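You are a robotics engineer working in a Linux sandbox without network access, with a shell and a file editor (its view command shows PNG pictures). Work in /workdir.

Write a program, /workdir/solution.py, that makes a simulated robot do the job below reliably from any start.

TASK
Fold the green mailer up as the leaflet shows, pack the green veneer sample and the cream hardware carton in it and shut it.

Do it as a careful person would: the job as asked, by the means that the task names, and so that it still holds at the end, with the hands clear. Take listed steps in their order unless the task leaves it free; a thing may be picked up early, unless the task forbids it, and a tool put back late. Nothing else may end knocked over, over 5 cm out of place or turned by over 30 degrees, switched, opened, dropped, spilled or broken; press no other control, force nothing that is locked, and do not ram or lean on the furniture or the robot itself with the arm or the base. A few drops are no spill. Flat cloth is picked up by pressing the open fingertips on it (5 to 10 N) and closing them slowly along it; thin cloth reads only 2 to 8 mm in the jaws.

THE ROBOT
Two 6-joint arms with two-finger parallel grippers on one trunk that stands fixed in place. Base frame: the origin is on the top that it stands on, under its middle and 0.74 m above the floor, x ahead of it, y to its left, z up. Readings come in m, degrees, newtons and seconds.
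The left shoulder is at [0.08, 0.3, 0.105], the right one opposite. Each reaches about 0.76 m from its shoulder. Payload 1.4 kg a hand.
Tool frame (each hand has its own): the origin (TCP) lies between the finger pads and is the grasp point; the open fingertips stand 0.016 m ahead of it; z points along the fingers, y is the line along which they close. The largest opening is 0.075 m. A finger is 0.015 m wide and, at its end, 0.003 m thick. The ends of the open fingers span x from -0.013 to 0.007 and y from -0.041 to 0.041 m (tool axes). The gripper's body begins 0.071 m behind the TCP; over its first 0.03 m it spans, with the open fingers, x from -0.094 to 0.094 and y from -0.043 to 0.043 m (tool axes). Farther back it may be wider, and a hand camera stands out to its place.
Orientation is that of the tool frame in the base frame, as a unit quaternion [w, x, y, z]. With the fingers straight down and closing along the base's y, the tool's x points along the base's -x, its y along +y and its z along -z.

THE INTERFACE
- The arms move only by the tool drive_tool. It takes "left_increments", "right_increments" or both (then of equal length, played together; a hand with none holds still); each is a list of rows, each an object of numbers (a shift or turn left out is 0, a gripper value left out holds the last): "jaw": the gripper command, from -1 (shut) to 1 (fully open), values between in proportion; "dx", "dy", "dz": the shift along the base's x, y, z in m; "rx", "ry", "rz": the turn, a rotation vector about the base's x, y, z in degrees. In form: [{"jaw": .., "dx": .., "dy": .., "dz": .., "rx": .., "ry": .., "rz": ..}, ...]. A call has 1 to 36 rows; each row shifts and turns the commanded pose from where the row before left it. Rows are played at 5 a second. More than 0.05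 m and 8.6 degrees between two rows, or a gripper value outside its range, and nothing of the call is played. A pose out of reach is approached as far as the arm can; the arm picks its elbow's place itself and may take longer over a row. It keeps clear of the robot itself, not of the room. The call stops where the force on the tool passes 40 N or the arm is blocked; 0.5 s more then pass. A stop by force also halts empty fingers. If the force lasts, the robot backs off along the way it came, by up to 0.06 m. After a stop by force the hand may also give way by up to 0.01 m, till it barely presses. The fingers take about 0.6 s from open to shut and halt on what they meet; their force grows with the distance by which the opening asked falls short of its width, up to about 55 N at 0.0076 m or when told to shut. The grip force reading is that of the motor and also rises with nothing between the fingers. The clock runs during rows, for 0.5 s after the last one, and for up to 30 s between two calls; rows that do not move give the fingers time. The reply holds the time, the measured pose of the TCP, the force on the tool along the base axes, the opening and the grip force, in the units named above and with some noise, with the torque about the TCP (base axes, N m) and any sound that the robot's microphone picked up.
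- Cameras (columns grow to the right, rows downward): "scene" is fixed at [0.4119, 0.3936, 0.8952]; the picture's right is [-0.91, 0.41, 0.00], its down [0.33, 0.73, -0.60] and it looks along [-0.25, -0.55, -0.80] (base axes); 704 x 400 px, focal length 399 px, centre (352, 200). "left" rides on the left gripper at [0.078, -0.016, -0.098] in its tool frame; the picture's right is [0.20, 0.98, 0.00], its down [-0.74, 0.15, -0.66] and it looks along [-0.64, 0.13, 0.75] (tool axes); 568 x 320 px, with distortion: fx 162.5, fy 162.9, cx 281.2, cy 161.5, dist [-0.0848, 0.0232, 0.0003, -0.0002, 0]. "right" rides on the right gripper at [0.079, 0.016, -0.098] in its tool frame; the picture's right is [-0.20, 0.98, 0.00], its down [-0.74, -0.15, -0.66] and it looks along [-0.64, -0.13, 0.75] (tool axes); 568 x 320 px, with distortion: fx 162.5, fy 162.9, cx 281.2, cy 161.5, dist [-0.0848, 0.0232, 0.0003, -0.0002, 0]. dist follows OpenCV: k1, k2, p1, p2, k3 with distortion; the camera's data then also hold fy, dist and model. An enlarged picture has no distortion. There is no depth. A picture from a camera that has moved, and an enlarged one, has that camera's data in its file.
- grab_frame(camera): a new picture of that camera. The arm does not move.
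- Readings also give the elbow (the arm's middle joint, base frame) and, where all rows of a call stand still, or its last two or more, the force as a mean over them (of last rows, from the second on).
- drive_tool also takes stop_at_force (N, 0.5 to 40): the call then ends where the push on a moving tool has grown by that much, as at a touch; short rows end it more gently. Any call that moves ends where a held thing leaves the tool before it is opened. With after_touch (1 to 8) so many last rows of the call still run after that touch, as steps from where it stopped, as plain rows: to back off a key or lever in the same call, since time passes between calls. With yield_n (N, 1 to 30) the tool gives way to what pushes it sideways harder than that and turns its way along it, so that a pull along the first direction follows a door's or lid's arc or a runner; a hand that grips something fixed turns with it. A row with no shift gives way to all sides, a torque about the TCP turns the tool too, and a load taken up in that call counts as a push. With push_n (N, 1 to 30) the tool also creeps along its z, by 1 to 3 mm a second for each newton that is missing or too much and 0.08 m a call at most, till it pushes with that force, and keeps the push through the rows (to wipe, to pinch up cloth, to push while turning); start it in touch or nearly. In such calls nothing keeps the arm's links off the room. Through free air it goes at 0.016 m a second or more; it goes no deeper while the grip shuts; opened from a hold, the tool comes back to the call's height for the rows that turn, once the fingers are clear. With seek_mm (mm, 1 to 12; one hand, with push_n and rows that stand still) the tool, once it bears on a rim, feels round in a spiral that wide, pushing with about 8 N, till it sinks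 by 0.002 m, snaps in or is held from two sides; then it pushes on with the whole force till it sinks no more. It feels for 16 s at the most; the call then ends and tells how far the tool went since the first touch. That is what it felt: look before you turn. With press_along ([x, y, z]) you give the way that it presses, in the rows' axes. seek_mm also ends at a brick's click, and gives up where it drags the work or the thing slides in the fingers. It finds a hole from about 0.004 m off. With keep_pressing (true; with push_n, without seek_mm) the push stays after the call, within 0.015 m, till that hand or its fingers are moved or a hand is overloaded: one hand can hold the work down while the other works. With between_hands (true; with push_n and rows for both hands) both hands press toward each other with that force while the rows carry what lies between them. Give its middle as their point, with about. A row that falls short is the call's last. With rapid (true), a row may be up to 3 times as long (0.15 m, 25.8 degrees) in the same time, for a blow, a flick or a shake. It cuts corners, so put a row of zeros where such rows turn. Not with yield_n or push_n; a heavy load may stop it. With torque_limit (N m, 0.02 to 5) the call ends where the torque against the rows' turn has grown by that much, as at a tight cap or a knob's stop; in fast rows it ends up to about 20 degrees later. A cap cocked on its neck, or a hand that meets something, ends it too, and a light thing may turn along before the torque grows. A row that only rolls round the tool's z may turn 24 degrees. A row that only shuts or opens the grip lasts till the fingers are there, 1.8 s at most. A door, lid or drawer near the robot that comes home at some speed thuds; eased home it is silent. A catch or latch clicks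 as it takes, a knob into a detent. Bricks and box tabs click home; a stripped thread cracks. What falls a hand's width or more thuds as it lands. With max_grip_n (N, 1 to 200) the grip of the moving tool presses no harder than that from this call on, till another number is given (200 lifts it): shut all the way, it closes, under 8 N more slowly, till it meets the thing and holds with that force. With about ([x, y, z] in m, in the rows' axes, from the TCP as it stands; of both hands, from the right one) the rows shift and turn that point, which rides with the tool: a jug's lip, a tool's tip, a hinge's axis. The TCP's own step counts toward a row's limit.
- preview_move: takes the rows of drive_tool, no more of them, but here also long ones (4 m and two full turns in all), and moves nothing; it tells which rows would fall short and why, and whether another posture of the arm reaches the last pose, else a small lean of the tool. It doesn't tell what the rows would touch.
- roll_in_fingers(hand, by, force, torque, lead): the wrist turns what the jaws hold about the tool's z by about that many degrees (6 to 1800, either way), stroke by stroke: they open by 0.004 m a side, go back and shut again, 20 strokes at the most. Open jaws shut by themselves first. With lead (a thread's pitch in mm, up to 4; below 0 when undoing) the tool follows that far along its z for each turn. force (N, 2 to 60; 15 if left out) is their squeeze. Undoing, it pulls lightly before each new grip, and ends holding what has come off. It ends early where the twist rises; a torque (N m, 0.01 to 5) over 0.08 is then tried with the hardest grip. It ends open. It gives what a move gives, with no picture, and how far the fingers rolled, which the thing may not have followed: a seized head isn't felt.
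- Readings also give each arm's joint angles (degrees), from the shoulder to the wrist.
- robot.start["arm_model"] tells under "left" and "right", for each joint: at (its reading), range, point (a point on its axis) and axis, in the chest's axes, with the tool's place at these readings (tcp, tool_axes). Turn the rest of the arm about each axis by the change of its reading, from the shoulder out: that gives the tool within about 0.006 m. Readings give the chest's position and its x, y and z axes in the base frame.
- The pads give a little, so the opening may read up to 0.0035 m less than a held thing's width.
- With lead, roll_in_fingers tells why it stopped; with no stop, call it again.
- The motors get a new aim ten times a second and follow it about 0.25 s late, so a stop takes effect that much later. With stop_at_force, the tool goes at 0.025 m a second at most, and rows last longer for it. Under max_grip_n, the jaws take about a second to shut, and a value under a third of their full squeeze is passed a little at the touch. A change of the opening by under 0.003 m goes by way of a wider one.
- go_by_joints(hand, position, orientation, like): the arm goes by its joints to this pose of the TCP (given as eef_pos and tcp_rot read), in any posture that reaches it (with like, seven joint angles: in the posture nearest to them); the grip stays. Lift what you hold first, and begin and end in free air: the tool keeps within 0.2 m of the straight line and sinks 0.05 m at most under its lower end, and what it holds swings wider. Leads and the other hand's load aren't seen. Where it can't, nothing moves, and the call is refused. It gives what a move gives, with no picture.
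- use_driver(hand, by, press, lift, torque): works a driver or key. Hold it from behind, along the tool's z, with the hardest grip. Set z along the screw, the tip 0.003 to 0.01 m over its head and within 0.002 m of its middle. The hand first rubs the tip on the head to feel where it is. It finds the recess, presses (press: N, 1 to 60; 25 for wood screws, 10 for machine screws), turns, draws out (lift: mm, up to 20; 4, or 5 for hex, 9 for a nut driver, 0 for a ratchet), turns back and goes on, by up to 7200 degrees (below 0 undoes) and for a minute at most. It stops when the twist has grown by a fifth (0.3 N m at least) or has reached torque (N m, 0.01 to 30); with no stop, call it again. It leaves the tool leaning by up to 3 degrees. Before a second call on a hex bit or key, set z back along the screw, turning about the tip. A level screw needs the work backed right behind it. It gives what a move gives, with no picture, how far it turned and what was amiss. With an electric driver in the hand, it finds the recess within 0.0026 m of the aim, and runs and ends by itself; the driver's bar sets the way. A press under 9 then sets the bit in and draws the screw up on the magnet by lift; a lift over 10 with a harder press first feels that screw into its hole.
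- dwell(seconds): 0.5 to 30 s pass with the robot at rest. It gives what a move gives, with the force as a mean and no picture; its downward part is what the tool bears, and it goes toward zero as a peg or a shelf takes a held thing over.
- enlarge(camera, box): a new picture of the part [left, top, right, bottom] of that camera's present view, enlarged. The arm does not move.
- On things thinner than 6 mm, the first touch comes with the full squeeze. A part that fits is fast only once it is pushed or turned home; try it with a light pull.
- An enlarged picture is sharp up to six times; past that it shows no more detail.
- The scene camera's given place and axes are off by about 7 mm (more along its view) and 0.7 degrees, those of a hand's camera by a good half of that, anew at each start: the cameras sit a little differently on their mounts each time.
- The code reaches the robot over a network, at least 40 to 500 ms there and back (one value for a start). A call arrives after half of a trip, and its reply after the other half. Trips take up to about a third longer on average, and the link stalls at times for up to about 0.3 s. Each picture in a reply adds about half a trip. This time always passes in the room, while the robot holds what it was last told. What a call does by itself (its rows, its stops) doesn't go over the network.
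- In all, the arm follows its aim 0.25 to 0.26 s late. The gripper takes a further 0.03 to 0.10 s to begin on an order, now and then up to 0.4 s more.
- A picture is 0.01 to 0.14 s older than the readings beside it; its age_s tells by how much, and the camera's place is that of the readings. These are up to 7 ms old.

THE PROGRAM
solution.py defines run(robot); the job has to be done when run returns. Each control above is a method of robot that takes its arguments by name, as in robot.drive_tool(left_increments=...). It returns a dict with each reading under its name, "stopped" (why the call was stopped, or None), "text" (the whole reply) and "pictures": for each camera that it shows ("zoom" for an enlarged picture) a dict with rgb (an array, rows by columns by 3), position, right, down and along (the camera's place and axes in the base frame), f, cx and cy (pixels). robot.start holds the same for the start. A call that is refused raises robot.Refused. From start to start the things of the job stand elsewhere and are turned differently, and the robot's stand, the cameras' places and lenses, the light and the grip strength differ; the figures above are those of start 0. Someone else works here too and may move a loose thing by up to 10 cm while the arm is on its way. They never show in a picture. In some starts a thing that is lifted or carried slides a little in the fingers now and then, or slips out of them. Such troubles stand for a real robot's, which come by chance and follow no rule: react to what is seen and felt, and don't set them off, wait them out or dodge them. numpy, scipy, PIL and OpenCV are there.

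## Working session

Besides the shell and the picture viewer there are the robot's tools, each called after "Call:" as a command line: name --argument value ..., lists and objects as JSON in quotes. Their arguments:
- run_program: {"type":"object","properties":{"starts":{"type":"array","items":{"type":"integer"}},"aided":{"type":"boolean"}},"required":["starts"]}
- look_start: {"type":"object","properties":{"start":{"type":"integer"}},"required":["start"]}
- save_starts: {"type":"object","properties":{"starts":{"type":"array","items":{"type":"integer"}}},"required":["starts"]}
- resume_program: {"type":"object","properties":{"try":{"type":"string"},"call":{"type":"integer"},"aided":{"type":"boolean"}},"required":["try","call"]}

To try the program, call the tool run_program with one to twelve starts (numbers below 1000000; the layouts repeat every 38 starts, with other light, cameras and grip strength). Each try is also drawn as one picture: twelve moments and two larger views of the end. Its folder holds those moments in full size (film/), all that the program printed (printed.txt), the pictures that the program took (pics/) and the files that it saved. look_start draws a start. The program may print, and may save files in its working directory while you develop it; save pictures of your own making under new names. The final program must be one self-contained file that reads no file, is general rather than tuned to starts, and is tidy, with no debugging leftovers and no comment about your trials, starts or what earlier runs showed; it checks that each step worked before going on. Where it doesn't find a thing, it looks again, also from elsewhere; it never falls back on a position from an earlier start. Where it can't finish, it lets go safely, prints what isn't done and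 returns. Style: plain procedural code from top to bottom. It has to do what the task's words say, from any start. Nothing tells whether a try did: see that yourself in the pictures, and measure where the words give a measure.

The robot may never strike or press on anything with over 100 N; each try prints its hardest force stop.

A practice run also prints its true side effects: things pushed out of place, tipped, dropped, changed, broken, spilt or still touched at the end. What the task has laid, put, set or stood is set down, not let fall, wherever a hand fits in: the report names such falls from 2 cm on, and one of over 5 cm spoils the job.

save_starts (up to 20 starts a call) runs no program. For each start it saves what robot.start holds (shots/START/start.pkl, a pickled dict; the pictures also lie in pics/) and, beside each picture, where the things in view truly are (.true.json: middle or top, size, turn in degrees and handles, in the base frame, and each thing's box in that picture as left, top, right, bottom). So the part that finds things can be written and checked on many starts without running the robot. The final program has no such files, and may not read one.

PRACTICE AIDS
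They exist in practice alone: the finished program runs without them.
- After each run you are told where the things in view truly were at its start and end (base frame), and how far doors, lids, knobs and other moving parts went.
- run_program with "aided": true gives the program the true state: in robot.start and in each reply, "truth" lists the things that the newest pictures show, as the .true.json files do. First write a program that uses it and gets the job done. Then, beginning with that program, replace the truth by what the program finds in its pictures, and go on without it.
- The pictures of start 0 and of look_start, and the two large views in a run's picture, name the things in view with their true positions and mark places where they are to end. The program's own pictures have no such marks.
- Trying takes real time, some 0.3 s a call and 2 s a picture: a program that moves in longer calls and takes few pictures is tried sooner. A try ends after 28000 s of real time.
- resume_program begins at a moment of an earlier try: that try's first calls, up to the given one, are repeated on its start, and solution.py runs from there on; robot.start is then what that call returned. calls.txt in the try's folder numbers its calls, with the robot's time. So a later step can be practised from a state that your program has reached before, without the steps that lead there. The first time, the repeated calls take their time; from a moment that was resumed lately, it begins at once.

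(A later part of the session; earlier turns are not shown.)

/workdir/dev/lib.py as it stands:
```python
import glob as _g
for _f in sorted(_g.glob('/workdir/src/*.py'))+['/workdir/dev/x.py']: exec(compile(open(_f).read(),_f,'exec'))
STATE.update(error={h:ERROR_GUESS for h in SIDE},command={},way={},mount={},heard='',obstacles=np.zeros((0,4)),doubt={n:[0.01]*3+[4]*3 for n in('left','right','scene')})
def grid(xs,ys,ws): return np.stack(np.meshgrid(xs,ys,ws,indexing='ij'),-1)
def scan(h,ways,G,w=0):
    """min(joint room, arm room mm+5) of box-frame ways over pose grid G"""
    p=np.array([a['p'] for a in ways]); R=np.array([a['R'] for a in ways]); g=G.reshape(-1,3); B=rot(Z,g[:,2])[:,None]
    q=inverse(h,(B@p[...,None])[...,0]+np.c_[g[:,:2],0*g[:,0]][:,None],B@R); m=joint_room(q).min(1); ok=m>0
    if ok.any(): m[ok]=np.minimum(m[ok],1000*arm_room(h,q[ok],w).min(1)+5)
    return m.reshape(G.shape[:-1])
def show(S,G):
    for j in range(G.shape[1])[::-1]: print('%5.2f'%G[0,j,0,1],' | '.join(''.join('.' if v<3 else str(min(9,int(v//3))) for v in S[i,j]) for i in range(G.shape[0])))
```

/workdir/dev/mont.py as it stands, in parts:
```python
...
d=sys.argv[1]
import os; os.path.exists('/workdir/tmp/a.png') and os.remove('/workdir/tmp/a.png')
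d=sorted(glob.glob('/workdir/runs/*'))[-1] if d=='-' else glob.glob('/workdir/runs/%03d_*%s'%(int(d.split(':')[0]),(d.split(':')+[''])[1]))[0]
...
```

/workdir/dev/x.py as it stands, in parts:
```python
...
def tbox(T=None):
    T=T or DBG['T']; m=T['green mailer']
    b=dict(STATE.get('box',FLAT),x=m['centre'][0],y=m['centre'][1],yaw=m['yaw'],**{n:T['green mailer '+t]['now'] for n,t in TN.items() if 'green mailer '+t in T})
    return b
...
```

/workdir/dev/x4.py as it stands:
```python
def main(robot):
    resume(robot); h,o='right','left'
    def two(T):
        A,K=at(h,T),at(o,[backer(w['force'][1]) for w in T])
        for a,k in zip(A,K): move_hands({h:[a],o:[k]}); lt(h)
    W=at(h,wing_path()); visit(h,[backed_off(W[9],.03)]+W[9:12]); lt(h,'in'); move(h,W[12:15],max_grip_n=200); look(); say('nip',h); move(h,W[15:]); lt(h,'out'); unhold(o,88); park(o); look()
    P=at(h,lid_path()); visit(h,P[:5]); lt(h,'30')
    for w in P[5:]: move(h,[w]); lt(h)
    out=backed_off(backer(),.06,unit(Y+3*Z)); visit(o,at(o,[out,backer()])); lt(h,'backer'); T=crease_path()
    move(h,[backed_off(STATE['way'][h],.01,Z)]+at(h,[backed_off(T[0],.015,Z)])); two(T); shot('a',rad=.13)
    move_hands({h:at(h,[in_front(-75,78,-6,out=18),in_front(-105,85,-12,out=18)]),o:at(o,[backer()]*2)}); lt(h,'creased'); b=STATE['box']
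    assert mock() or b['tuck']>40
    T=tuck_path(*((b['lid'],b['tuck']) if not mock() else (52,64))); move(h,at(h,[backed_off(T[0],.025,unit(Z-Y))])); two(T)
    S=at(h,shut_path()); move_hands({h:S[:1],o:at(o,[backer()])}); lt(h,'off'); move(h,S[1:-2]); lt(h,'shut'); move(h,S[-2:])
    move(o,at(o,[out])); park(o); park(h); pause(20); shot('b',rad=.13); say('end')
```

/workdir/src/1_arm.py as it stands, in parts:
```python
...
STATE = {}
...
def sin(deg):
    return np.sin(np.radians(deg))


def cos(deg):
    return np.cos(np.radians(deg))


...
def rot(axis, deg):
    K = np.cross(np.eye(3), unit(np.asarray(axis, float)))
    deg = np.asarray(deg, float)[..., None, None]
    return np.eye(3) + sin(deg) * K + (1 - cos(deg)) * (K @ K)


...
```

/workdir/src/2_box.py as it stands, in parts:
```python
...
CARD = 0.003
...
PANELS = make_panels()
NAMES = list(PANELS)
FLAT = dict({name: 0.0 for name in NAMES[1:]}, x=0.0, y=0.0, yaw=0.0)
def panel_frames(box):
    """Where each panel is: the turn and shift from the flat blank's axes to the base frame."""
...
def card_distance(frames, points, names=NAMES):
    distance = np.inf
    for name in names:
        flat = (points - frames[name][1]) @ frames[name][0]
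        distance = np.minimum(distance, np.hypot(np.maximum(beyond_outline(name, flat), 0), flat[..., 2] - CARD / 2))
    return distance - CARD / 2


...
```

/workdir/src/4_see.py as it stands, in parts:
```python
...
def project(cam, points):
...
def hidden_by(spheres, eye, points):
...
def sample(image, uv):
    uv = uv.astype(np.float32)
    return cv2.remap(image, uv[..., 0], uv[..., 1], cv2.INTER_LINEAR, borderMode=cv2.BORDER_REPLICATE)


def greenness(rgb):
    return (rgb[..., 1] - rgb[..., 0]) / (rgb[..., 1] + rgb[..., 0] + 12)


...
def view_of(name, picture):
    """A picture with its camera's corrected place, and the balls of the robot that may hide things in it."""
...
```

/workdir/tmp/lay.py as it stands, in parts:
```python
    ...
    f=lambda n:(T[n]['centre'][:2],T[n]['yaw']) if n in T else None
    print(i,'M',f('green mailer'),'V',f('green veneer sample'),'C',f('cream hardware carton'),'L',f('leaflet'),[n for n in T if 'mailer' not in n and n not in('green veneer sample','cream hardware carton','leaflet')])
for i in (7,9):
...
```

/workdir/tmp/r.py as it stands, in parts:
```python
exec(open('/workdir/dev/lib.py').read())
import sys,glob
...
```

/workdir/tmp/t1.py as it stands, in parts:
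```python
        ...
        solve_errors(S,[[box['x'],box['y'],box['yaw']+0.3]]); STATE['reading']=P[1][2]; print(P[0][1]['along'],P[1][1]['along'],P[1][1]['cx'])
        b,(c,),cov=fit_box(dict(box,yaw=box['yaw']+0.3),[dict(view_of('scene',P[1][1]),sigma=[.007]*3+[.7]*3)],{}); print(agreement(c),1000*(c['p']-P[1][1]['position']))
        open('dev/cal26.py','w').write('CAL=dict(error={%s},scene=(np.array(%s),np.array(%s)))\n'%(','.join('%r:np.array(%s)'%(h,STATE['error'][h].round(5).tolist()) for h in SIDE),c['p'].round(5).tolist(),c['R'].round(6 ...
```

```bash
cd /workdir && cp dev/x4.py dev/x6_lid.py && cat tmp/t1.py; cat dev/cal26.py | cut -c1-600; python3 - <<'E'
import json,numpy as np,cv2
exec(open('/workdir/dev/lib.py').read())
S=190; tiles=[]
for n in range(38):
    T={}
    for c in ('left','right','scene'):
        for t in json.load(open(f'/workdir/shots/{n}/pics/000_{c}.true.json'))['things']: T[t['name']]=t
    im=np.full((190,290,3),255,np.uint8); px=lambda P:np.c_[145-P[:,1]*S,130-P[:,0]*S].astype(np.int32)
    if 'green mailer' in T:
        m=T['green mailer']; F=panel_frames(dict(FLAT,x=m['centre'][0],y=m['centre'][1],yaw=m['yaw']))
        for k in NAMES: o=PANELS[k]['outline']; cv2.fillPoly(im,[px(np.c_[o,0*o[:,0]]@F[k][0].T+F[k][1])],(40,110,0) if k=='base' else (120,200,90))
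    for k,t in T.items():
        if 'mailer' in k or 'size' not in t: continue
        c=np.array([[1,1,0],[-1,1,0],[-1,-1,0],[1,-1,0]])*np.array(t['size'])/2@rot(Z,t.get('yaw',0)).T+t['centre']
        cv2.fillPoly(im,[px(c)],(200,0,0) if 'veneer' in k else (0,140,255) if 'carton' in k else (150,150,150) if 'leaflet' in k else (0,0,255))
        if not any(w in k for w in('green veneer','cream hard','leaflet')): print(n,k,end='; ')
    for p in ((0,0),(.06,.3),(.06,-.3)): cv2.circle(im,tuple(px(np.array([p]))[0].tolist()),8,(0,0,0),-1)
    c=json.load(open(f'/workdir/shots/{n}/pics/000_scene.json')); cv2.drawMarker(im,tuple(px(np.array([c['position']]))[0].tolist()),(255,0,255),1,7)
    cv2.putText(im,str(n),(3,14),0,.5,(0,0,0)); im[-1]=im[:,-1]=0; tiles.append(im)
tiles+=[0*im]*2
cv2.imwrite('/workdir/tmp/a.png',np.vstack([np.hstack(tiles[i:i+5]) for i in range(0,40,5)]))
E
```

```text
exec(open('dev/lib.py').read()); import glob
K={}; exec(open('dev/kin.py').read(),K)
q=np.array([20,10,100,50,60,40.])
for h in SIDE: print(abs(forward(h,q)[0]-K['fk'](h,q)[0]).max(),abs(forward(h,q)[1]-K['fk'](h,q)[1]).max(),abs(inverse(h,*forward(h,q)[:2])-q).max(),abs(true_inverse(h,*true_forward(h,q)[:2])-q).max())
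np.set_printoptions(precision=1)
for d in sorted(glob.glob('runs/019*')):
    P=pickle.load(open(d+'/pics.pkl','rb')); box=tbox({x['name']:x for x in P[0][3]}); STATE.pop('scene',0); STATE.update(mount={},error={h:ERROR_GUESS for h in SIDE}); S=[]
    B,t=panel_frames(box)['base']
    for name,pic,r,_ in P[2:]:
        STATE['reading']=r; cam=view_of(name.rstrip('0123456789'),pic); b,(c,),cov=fit_box(box,[cam],{})
        S.append((cam,0,(c['p']-t)@B,B.T@c['R'],cov))
    def tips(pl): return np.array([(true_forward(s[0]['name'],s[0]['q'])[0]-[*pl[0,:2],0])@rot(Z,pl[0,2]) for s in S])
    sub=tips(solve_errors(S[::2],[[box['x'],box['y'],box['yaw']]])); pl=solve_errors(S,[[box['x'],box['y'],box['yaw']]])
    print(d,1000*(pl[0,:2]-t[:2]),'%.1f'%(pl[0,2]-box['yaw']),'7 vs 14 pics',1000*np.sqrt(((sub-tips(pl))**2).mean(0)))
    if d.endswith('26'):
        src=open('src/4_see.py').read(); exec(src[src.index('def solve_errors'):].replace('[0.03, 0.03, 5]','[1e-5,1e-5,1e-3]'))
        solve_errors(S,[[box['x'],box['y'],box['yaw']+0.3]]); STATE['reading']=P[1][2]; print(P[0][1]['along'],P[1][1]['along'],P[1][1]['cx'])
        b,(c,),cov=fit_box(dict(box,yaw=box['yaw']+0.3),[dict(view_of('scene',P[1][1]),sigma=[.007]*3+[.7]*3)],{}); print(agreement(c),1000*(c['p']-P[1][1]['position']))
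        open('dev/cal26.py','w').write('CAL=dict(error={%s},scene=(np.array(%s),np.array(%s)))\n'%(','.join('%r:np.array(%s)'%(h,STATE['error'][h].round(5).tolist()) for h in SIDE),c['p'].round(5).tolist(),c['R'].round(6).tolist()))
CAL=dict(error={'left':np.array([-0.59197, -0.17107, 0.66234, 1.44657, -2.37984, -1.70659, 0.00056, 0.0029, -0.0003, -0.6097, 0.09217, -0.0156, 0.01142, 0.00019, -0.00203, -0.15282, -0.97421]),'right':np.array([-1.07442, 0.51829, -0.08896, -0.49702, -2.86326, 3.62453, 0.00048, -0.00074, -0.00238, 0.18418, 0.3404, 0.08415, -0.00284, -0.00381, -0.0011, -0.27526, -1.46498])},scene=(np.array([0.34691, -0.05924, 1.0489]),np.array([[0.15969, 0.977678, -0.136661], [0.987101, -0.156347, 0.035422], [0.013227, -0.140454, -0.990011]])))
```

View /workdir/tmp/a.png

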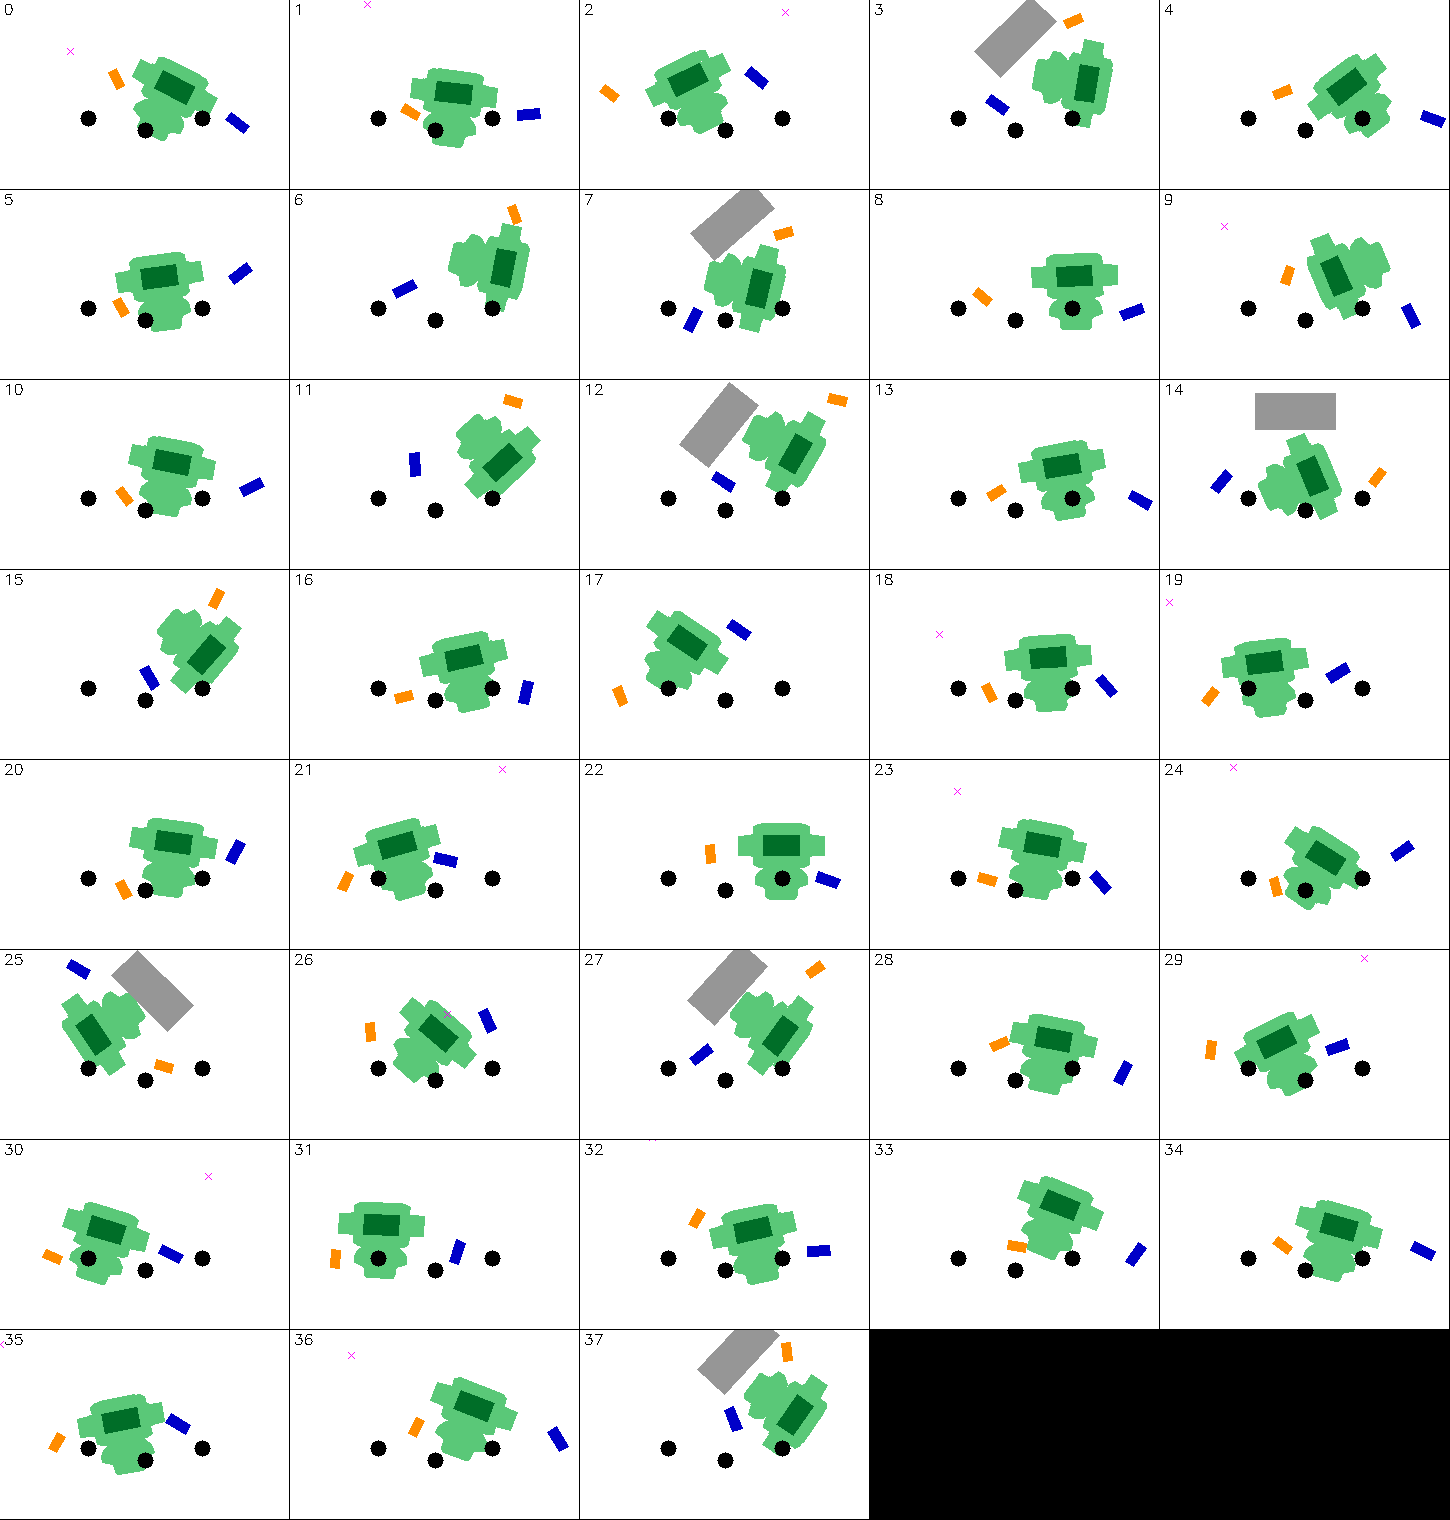

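```bash
cd /workdir && python3 - <<'E'
import cv2,numpy as np,json
T=[]
for n in range(40):
    im=cv2.resize(cv2.imread(f'shots/{n}/pics/000_scene.png'),(387,220),interpolation=cv2.INTER_AREA); cv2.putText(im,str(n),(3,14),0,.5,(0,255,255)); T.append(im)
    c=json.load(open(f'shots/{n}/pics/000_scene.json')); print(n,*np.round(c['position'],1),round(c['f']),end=' | ')
cv2.imwrite('tmp/a.png',np.vstack([np.hstack(T[i:i+4]) for i in range(0,20,4)]))
cv2.imwrite('tmp/b.png',np.vstack([np.hstack(T[i:i+4]) for i in range(20,40,4)]))
E
```

```text
0 0.4 0.4 0.9 399 | 1 0.7 0.4 0.8 550 | 2 0.6 -0.3 0.9 400 | 3 -0.8 0.0 1.5 550 | 4 0.8 -1.0 1.1 550 | 5 0.8 0.4 0.7 550 | 6 0.4 -0.9 0.8 434 | 7 -0.5 0.2 1.1 550 | 8 0.7 -1.2 0.9 550 | 9 0.5 0.4 0.9 456 | 10 0.5 -1.0 1.1 550 | 11 0.4 -0.9 0.9 484 | 12 0.5 -1.0 0.8 432 | 13 0.5 -1.0 0.7 448 | 14 -0.5 1.0 1.4 550 | 15 -1.6 -0.1 1.2 550 | 16 0.7 0.5 0.6 550 | 17 0.7 -0.5 0.8 464 | 18 0.3 0.4 0.9 480 | 19 0.5 0.7 0.8 523 | 20 0.8 -1.2 1.4 550 | 21 0.6 -0.4 0.9 509 | 22 0.5 -0.9 0.7 472 | 23 0.5 0.3 0.9 521 | 24 0.6 0.4 0.8 550 | 25 0.4 0.8 0.8 462 | 26 0.3 -0.1 1.0 335 | 27 0.5 -0.9 0.8 446 | 28 0.4 -0.9 0.7 437 | 29 0.6 -0.3 0.8 550 | 30 0.5 -0.3 0.9 469 | 31 0.4 0.8 0.7 471 | 32 0.7 0.4 0.7 550 | 33 0.4 -1.1 0.6 510 | 34 0.7 -0.9 0.5 550 | 35 0.6 0.8 0.6 536 | 36 0.6 0.4 0.8 477 | 37 0.6 -0.8 0.8 550 | 38 0.4 0.4 0.9 383 | 39 0.5 0.4 0.9 503 | 
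```

View /workdir/tmp/a.png

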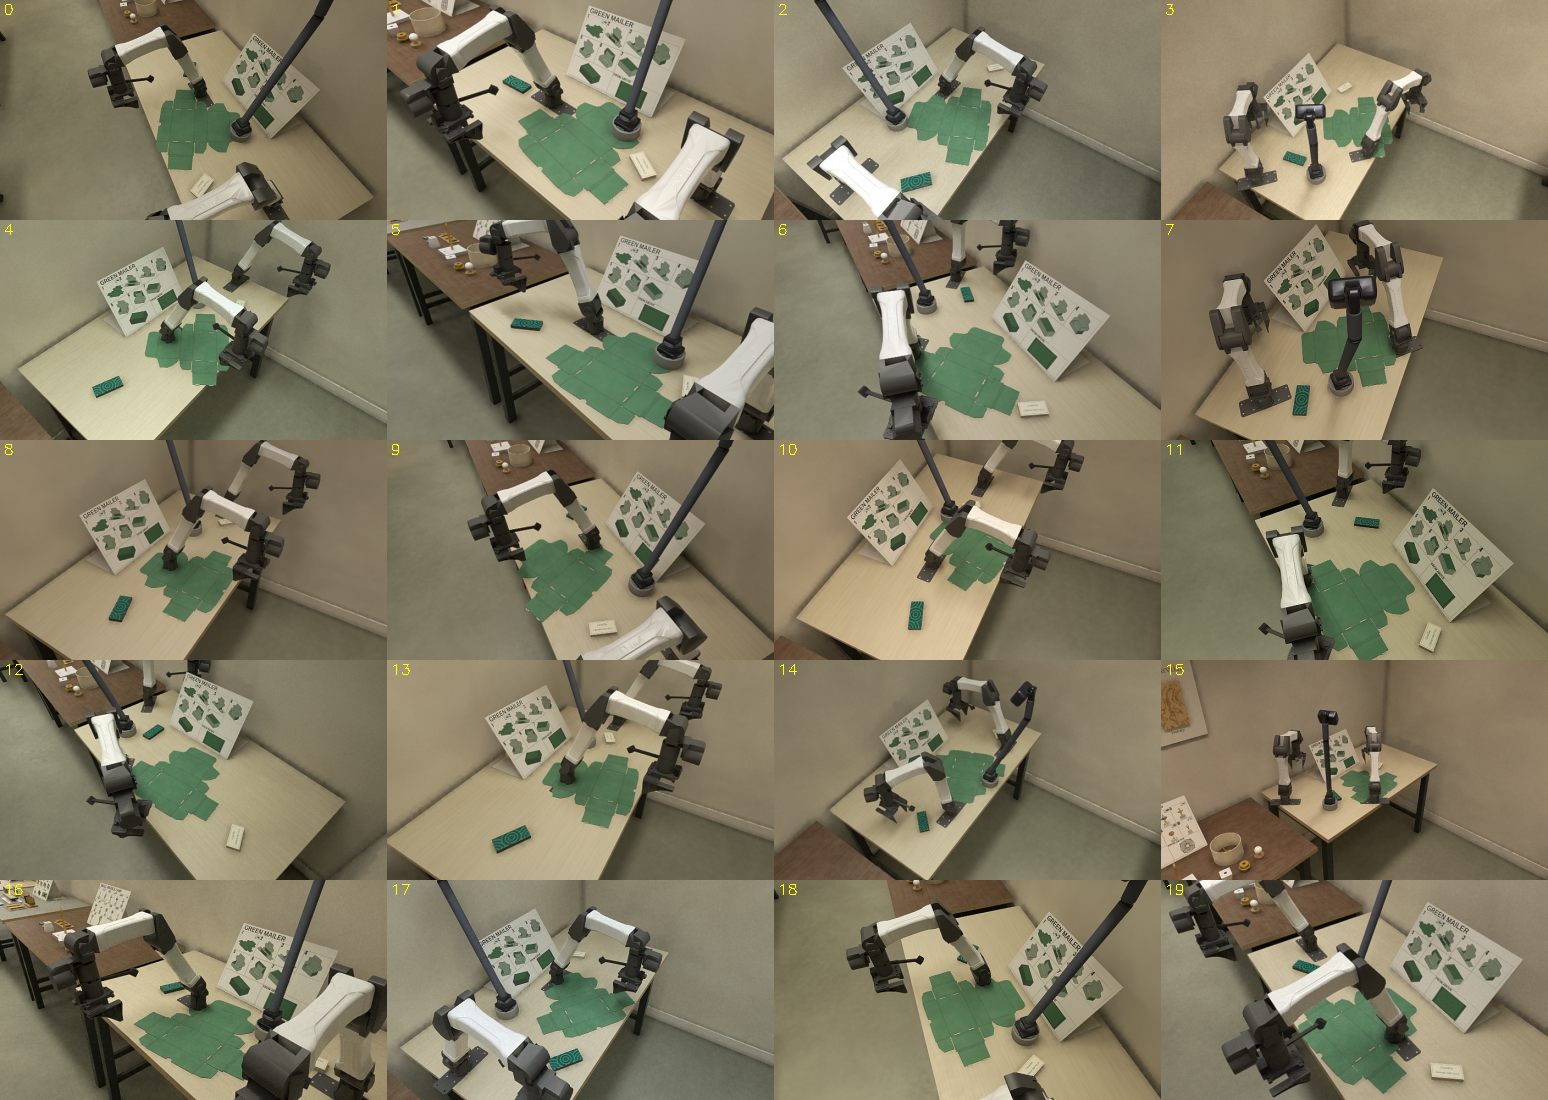

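View /workdir/tmp/b.png

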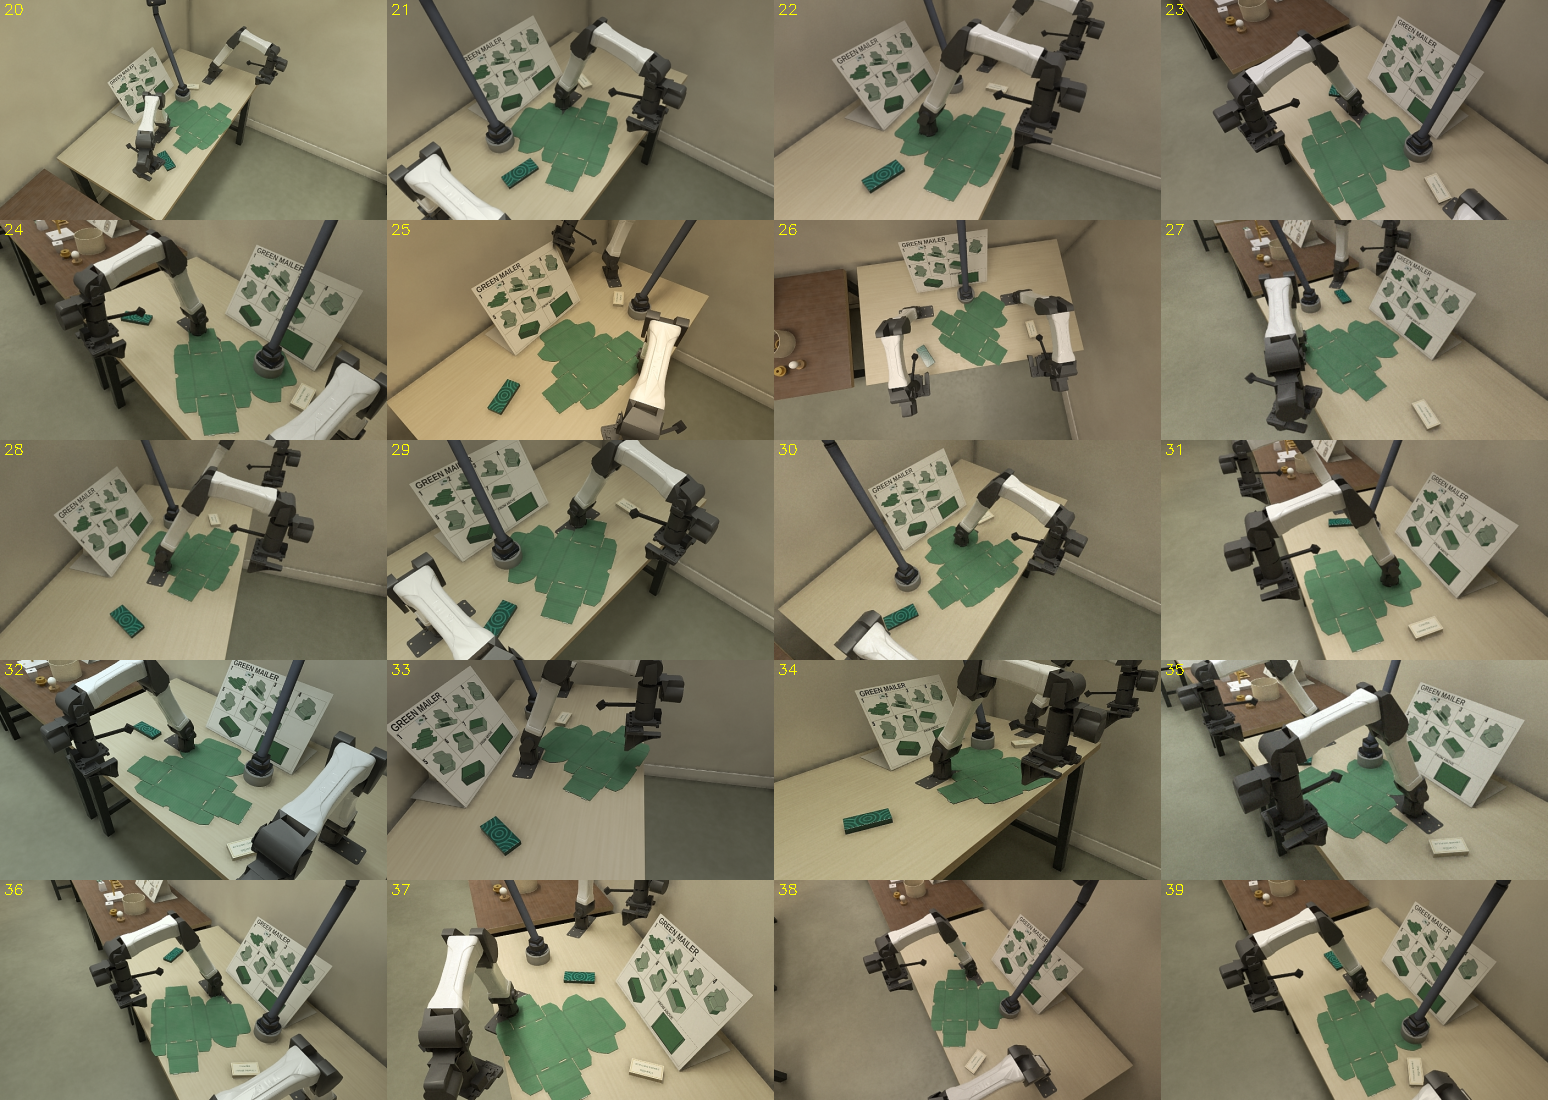

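```bash
cd /workdir && cat >> dev/lib.py <<'E'
import json
def start_of(n):
    s=pickle.load(open(f'/workdir/shots/{n}/start.pkl','rb')); T={}
    for c in ('left','right','scene'):
        for t in json.load(open(f'/workdir/shots/{n}/pics/000_{c}.true.json'))['things']: T[t['name']]=t
    STATE['reading']=s; STATE.pop('scene',0); return view_of('scene',s['pictures']['scene']),T
def sheet(ims,cols,name='a'):
    ims=[np.clip(i,0,255).astype(np.uint8) for i in ims]; ims+=[0*ims[0]]*(-len(ims)%cols)
    Image.fromarray(np.vstack([np.hstack(ims[i:i+cols]) for i in range(0,len(ims),cols)])).save(f'/workdir/tmp/{name}.png')
E
python3 - <<'E'
exec(open('/workdir/dev/lib.py').read())
ims=[]
for n in range(40):
    cam,T=start_of(n)
    if 'leaflet' not in T: continue
    t=T['leaflet']; print(n,t['centre'][:2],t['yaw'],end=' | ')
    a,b=np.meshgrid(np.arange(-.23,.23,.001),np.arange(.32,-.02,-.001))
    P=np.stack([a,-.0965+b*cos(63),b*sin(63)],-1)@rot(Z,t['yaw']).T+[*t['centre'][:2],0]
    if n in (25,37,27,7,12,14): ims.append(sample(cam['rgb'],project(cam,P)))
print(t); sheet(ims,3)
E
```

```text
3 [0.492, -0.003] -45.0 | 7 [0.522, -0.041] -49.0 | 12 [0.448, 0.032] -39.0 | 14 [0.519, 0.05] -90.0 | 25 [0.47, -0.04] -135.0 | 27 [0.508, -0.013] -42.0 | 37 [0.566, -0.071] -43.0 | {'name': 'leaflet', 'centre': [0.566, -0.071, 0.133], 'size': [0.42, 0.193, 0.265], 'yaw': -43.0, 'tilt': 0, 'foot_top_z': [0.0, 0.265], 'box': [415, 61, 667, 348]}
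```

View /workdir/tmp/a.png

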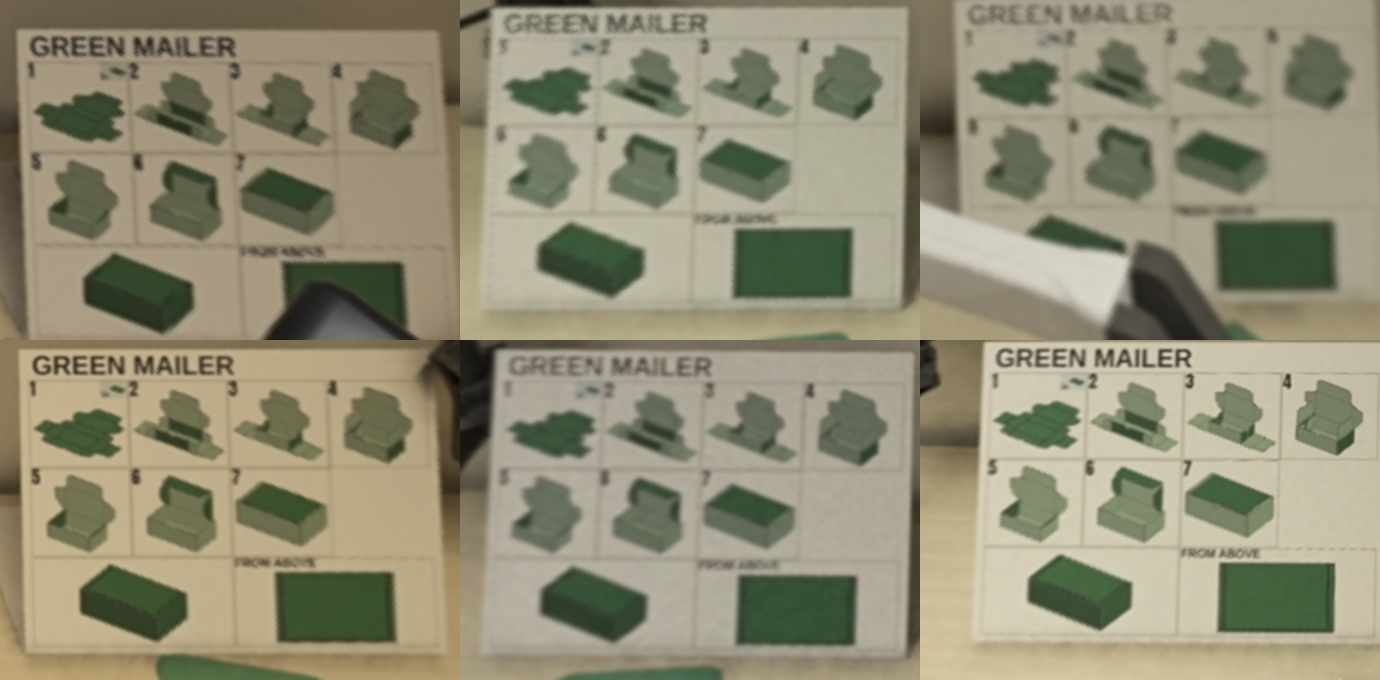

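```bash
cd /workdir && cat > src/4b_find.py <<'E'
# ---------------------------------------------------------------- finding things

def put(points, poses):
    """Points in a thing's own axes, at each of the poses (x, y, yaw)."""
    x, y, yaw = np.moveaxis(np.asarray(poses, float), -1, 0)[..., None]
    u, v, z = points.T
    return np.stack([x + u * cos(yaw) - v * sin(yaw), y + u * sin(yaw) + v * cos(yaw), z + 0 * x], -1)


def lattice(*ranges):
    return np.stack(np.meshgrid(*ranges, indexing='ij'), -1).reshape(-1, len(ranges))


def rays(cam, uv):
    K = np.array([[cam['fx'], 0, cam['cx']], [0, cam['fy'], cam['cy']], [0, 0, 1]])
    flat = cv2.undistortPoints(uv.astype(float)[:, None], K, np.array(cam['dist'], float))[:, 0]
    return np.c_[flat, np.ones(len(flat))] @ cam['R'].T


def clear_view(cam):
    """A picture that is 1 where the robot does not hide the view and 0 elsewhere."""
    height, width = cam['rgb'].shape[:2]
    rows, columns = np.arange(1.5, height, 4), np.arange(1.5, width, 4)
    ray = rays(cam, lattice(rows, columns)[:, ::-1])
    ends = cam['p'] + ray * (cam['p'][2] / np.maximum(-ray[:, 2:], 0.05))
    clear = ~hidden_by(cam['robot'], cam['p'], ends).reshape(len(rows), -1)
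    clear[[0, -1]] = clear[:, [0, -1]] = False
    return cv2.resize(clear.astype(np.float32), (width, height), interpolation=cv2.INTER_NEAREST)


def best_pose(score, poses, steps, tries=12):
    """The pose that scores highest, and its score: the best of the given ones are refined in ever smaller steps."""
    scores = np.concatenate([score(part) for part in np.array_split(poses, len(poses) // 5000 + 1)])
    poses = poses[np.argsort(-scores)[:tries]]
    for share in (0.7, 0.5, 0.35, 0.25, 0.15, 0.1, 0.05):
        near = poses[:, None] + share * np.array(steps) * lattice(*[(0, -1, 1)] * 3)
        scores = score(near.reshape(-1, 3)).reshape(len(poses), -1)
        poses = near[np.arange(len(poses)), scores.argmax(1)]
    return poses[scores.max(1).argmax()], scores.max()


def green_pattern(cam, green, plain, threshold):
    """A score for poses, up to 1 where the first points fall on green and the others do not."""
    image = cv2.GaussianBlur(np.tanh((greenness(cam['rgb']) - threshold) / 0.05) * clear_view(cam), (0, 0), 1)
    points, weights = np.vstack([green, plain]), np.repeat([0.5 / len(green), -0.5 / len(plain)], [len(green), len(plain)])
    return lambda poses: sample(image, project(cam, put(points, poses))) @ weights


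def find_blank(cam):
    spots = lattice(np.arange(-0.245, 0.25, 0.035), np.arange(-0.14, 0.32, 0.035), [CARD])
    distance = card_distance(panel_frames(FLAT), spots)
    score = green_pattern(cam, spots[distance < 0.001], spots[abs(distance - 0.02) < 0.017], 0.09)
    places = lattice(np.arange(-0.1, 0.7, 0.025), np.arange(-0.7, 0.7, 0.025), [0])
    near = cv2.dilate(greenness(cam['rgb']), np.ones((41, 41)))
    places = places[sample(near, project(cam, places[None]))[0] > 0.09]
    return best_pose(score, (places[:, None] + lattice([0], [0], range(-180, 180, 10))).reshape(-1, 3), (0.025, 0.025, 10))


def find_leaflet(cam):
    """The leaflet is known by its nine green drawings. Its pose is that of its foot edge; it leans back toward v."""
    def on_board(spots):
        return np.array(spots) / 1000 @ [[1, 0, 0], [0, cos(63), sin(63)]]
    drawings = [(-153, 214), (-52, 225), (50, 222), (149, 225), (-156, 130), (-51, 133), (48, 138), (-100, 50), (102, 46)]
    paper = [(-102, 245), (0, 240), (100, 240), (-102, 135), (-7, 145), (115, 135), (170, 135), (-15, 48), (20, 48), (-180, 48),
             (185, 48), (-175, 180), (-85, 182), (50, 182), (150, 175), (-185, 85), (0, 90), (150, 100), (50, 280), (180, 280)]
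    score = green_pattern(cam, on_board(drawings), on_board(paper), np.median(greenness(cam['rgb'])) + 0.055)
    poses = lattice(np.arange(-0.4, 0.7, 0.02), np.arange(-0.7, 0.7, 0.02), range(-180, 180, 6))
    facing = (cam['p'][0] - poses[:, 0]) * sin(poses[:, 2]) > (cam['p'][1] - poses[:, 1]) * cos(poses[:, 2])
    return best_pose(score, poses[facing], (0.02, 0.02, 6))


E
python3 - <<'E'
exec(open('/workdir/dev/lib.py').read()); import time
ims=[]; out={}; t0=time.time()
for n in range(40):
    cam,T=start_of(n); L,s=find_leaflet(cam); B,sb=find_blank(cam); m=T['green mailer']; out[n]=L
    print(n,'L%.0f,%.0f,%.0f %.2f'%(100*L[0],100*L[1],L[2],s),'B%.0f,%.0f %.2f'%(1000*np.linalg.norm(B[:2]-m['centre'][:2]),(B[2]-m['yaw']+180)%360-180,sb),end=' | ')
    a,b=np.meshgrid(np.arange(-.95,.95,.005),np.arange(.35,-.65,-.005))
    im=sample(cam['rgb'],project(cam,np.stack([a,b,0*a],-1)@rot(Z,L[2]).T+[*L[:2],0])); im[10::20,10::20]=(255,0,0); im[70,::2]=im[::2,190]=(255,0,0); cv2.putText(im,str(n),(3,14),0,.5,(255,255,0)); ims.append(im)
pickle.dump(out,open('tmp/leaf.pkl','wb')); print(time.time()-t0); sheet([ims[i] for i in (0,2,3,4,5,7,8,9,10,12,13,14,17,20,21,25,26,30,31,33)],4)
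E
```

```text
0 L-12,-10,99 0.50 B4,2 0.76 | 1 L-13,-22,83 0.53 B20,0 0.81 | 2 L-9,18,92 0.50 B7,-0 0.84 | 3 L42,-5,-49 0.44 B8,0 0.66 | 4 L-11,-22,92 0.66 B11,-0 0.65 | 5 L-13,-28,87 0.57 B4,-0 0.76 | 6 L47,-12,-46 0.68 B13,1 0.74 | 7 L29,3,-179 0.44 B35,-3 0.49 | 8 L-14,-24,91 0.66 B13,-1 0.71 | 9 L-8,-21,92 0.52 B14,-0 0.79 | 10 L-11,-16,88 0.66 B27,-177 0.38 | 11 L52,-21,-57 0.69 B28,-0 0.65 | 12 L40,-5,-40 0.62 B5,-1 0.76 | 13 L-11,-20,88 0.65 B10,-1 0.70 | 14 L45,2,-96 0.61 B32,-2 0.58 | 15 L42,-8,-41 0.47 B22,3 0.54 | 16 L-11,-14,93 0.48 B12,-1 0.66 | 17 L-3,28,99 0.66 B18,0 0.78 | 18 L10,3,-170 0.46 B18,0 0.75 | 19 L-15,23,90 0.66 B15,1 0.52 | 20 L-12,-15,88 0.61 B7,1 0.76 | 21 L-8,26,100 0.56 B5,0 0.84 | 22 L-11,-19,88 0.70 B17,-0 0.75 | 23 L-8,-16,83 0.52 B23,-1 0.73 | 24 L-14,-9,93 0.54 B7,1 0.73 | 25 L41,1,-131 0.66 B7,0 0.65 | 26 L-7,-8,86 0.56 B22,0 0.78 | 27 L46,-8,-40 0.67 B3,-2 0.74 | 28 L-12,-22,86 0.69 B8,-0 0.69 | 29 L-9,8,81 0.60 B10,-1 0.78 | 30 L-9,32,86 0.58 B13,-2 0.75 | 31 L-12,24,94 0.66 B10,0 0.71 | 32 L-9,-11,92 0.53 B21,-0 0.81 | 33 L-5,-35,81 0.71 B18,0 0.72 | 34 L-18,-12,94 0.60 B37,-3 0.55 | 35 L-11,16,86 0.57 B6,-2 0.47 | 36 L-6,-20,83 0.49 B7,-0 0.87 | 37 L52,-13,-42 0.67 B18,-1 0.73 | 38 L-9,-10,97 0.51 B11,1 0.70 | 39 L-11,-19,89 0.47 B6,-0 0.75 | 10.99830174446106
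```

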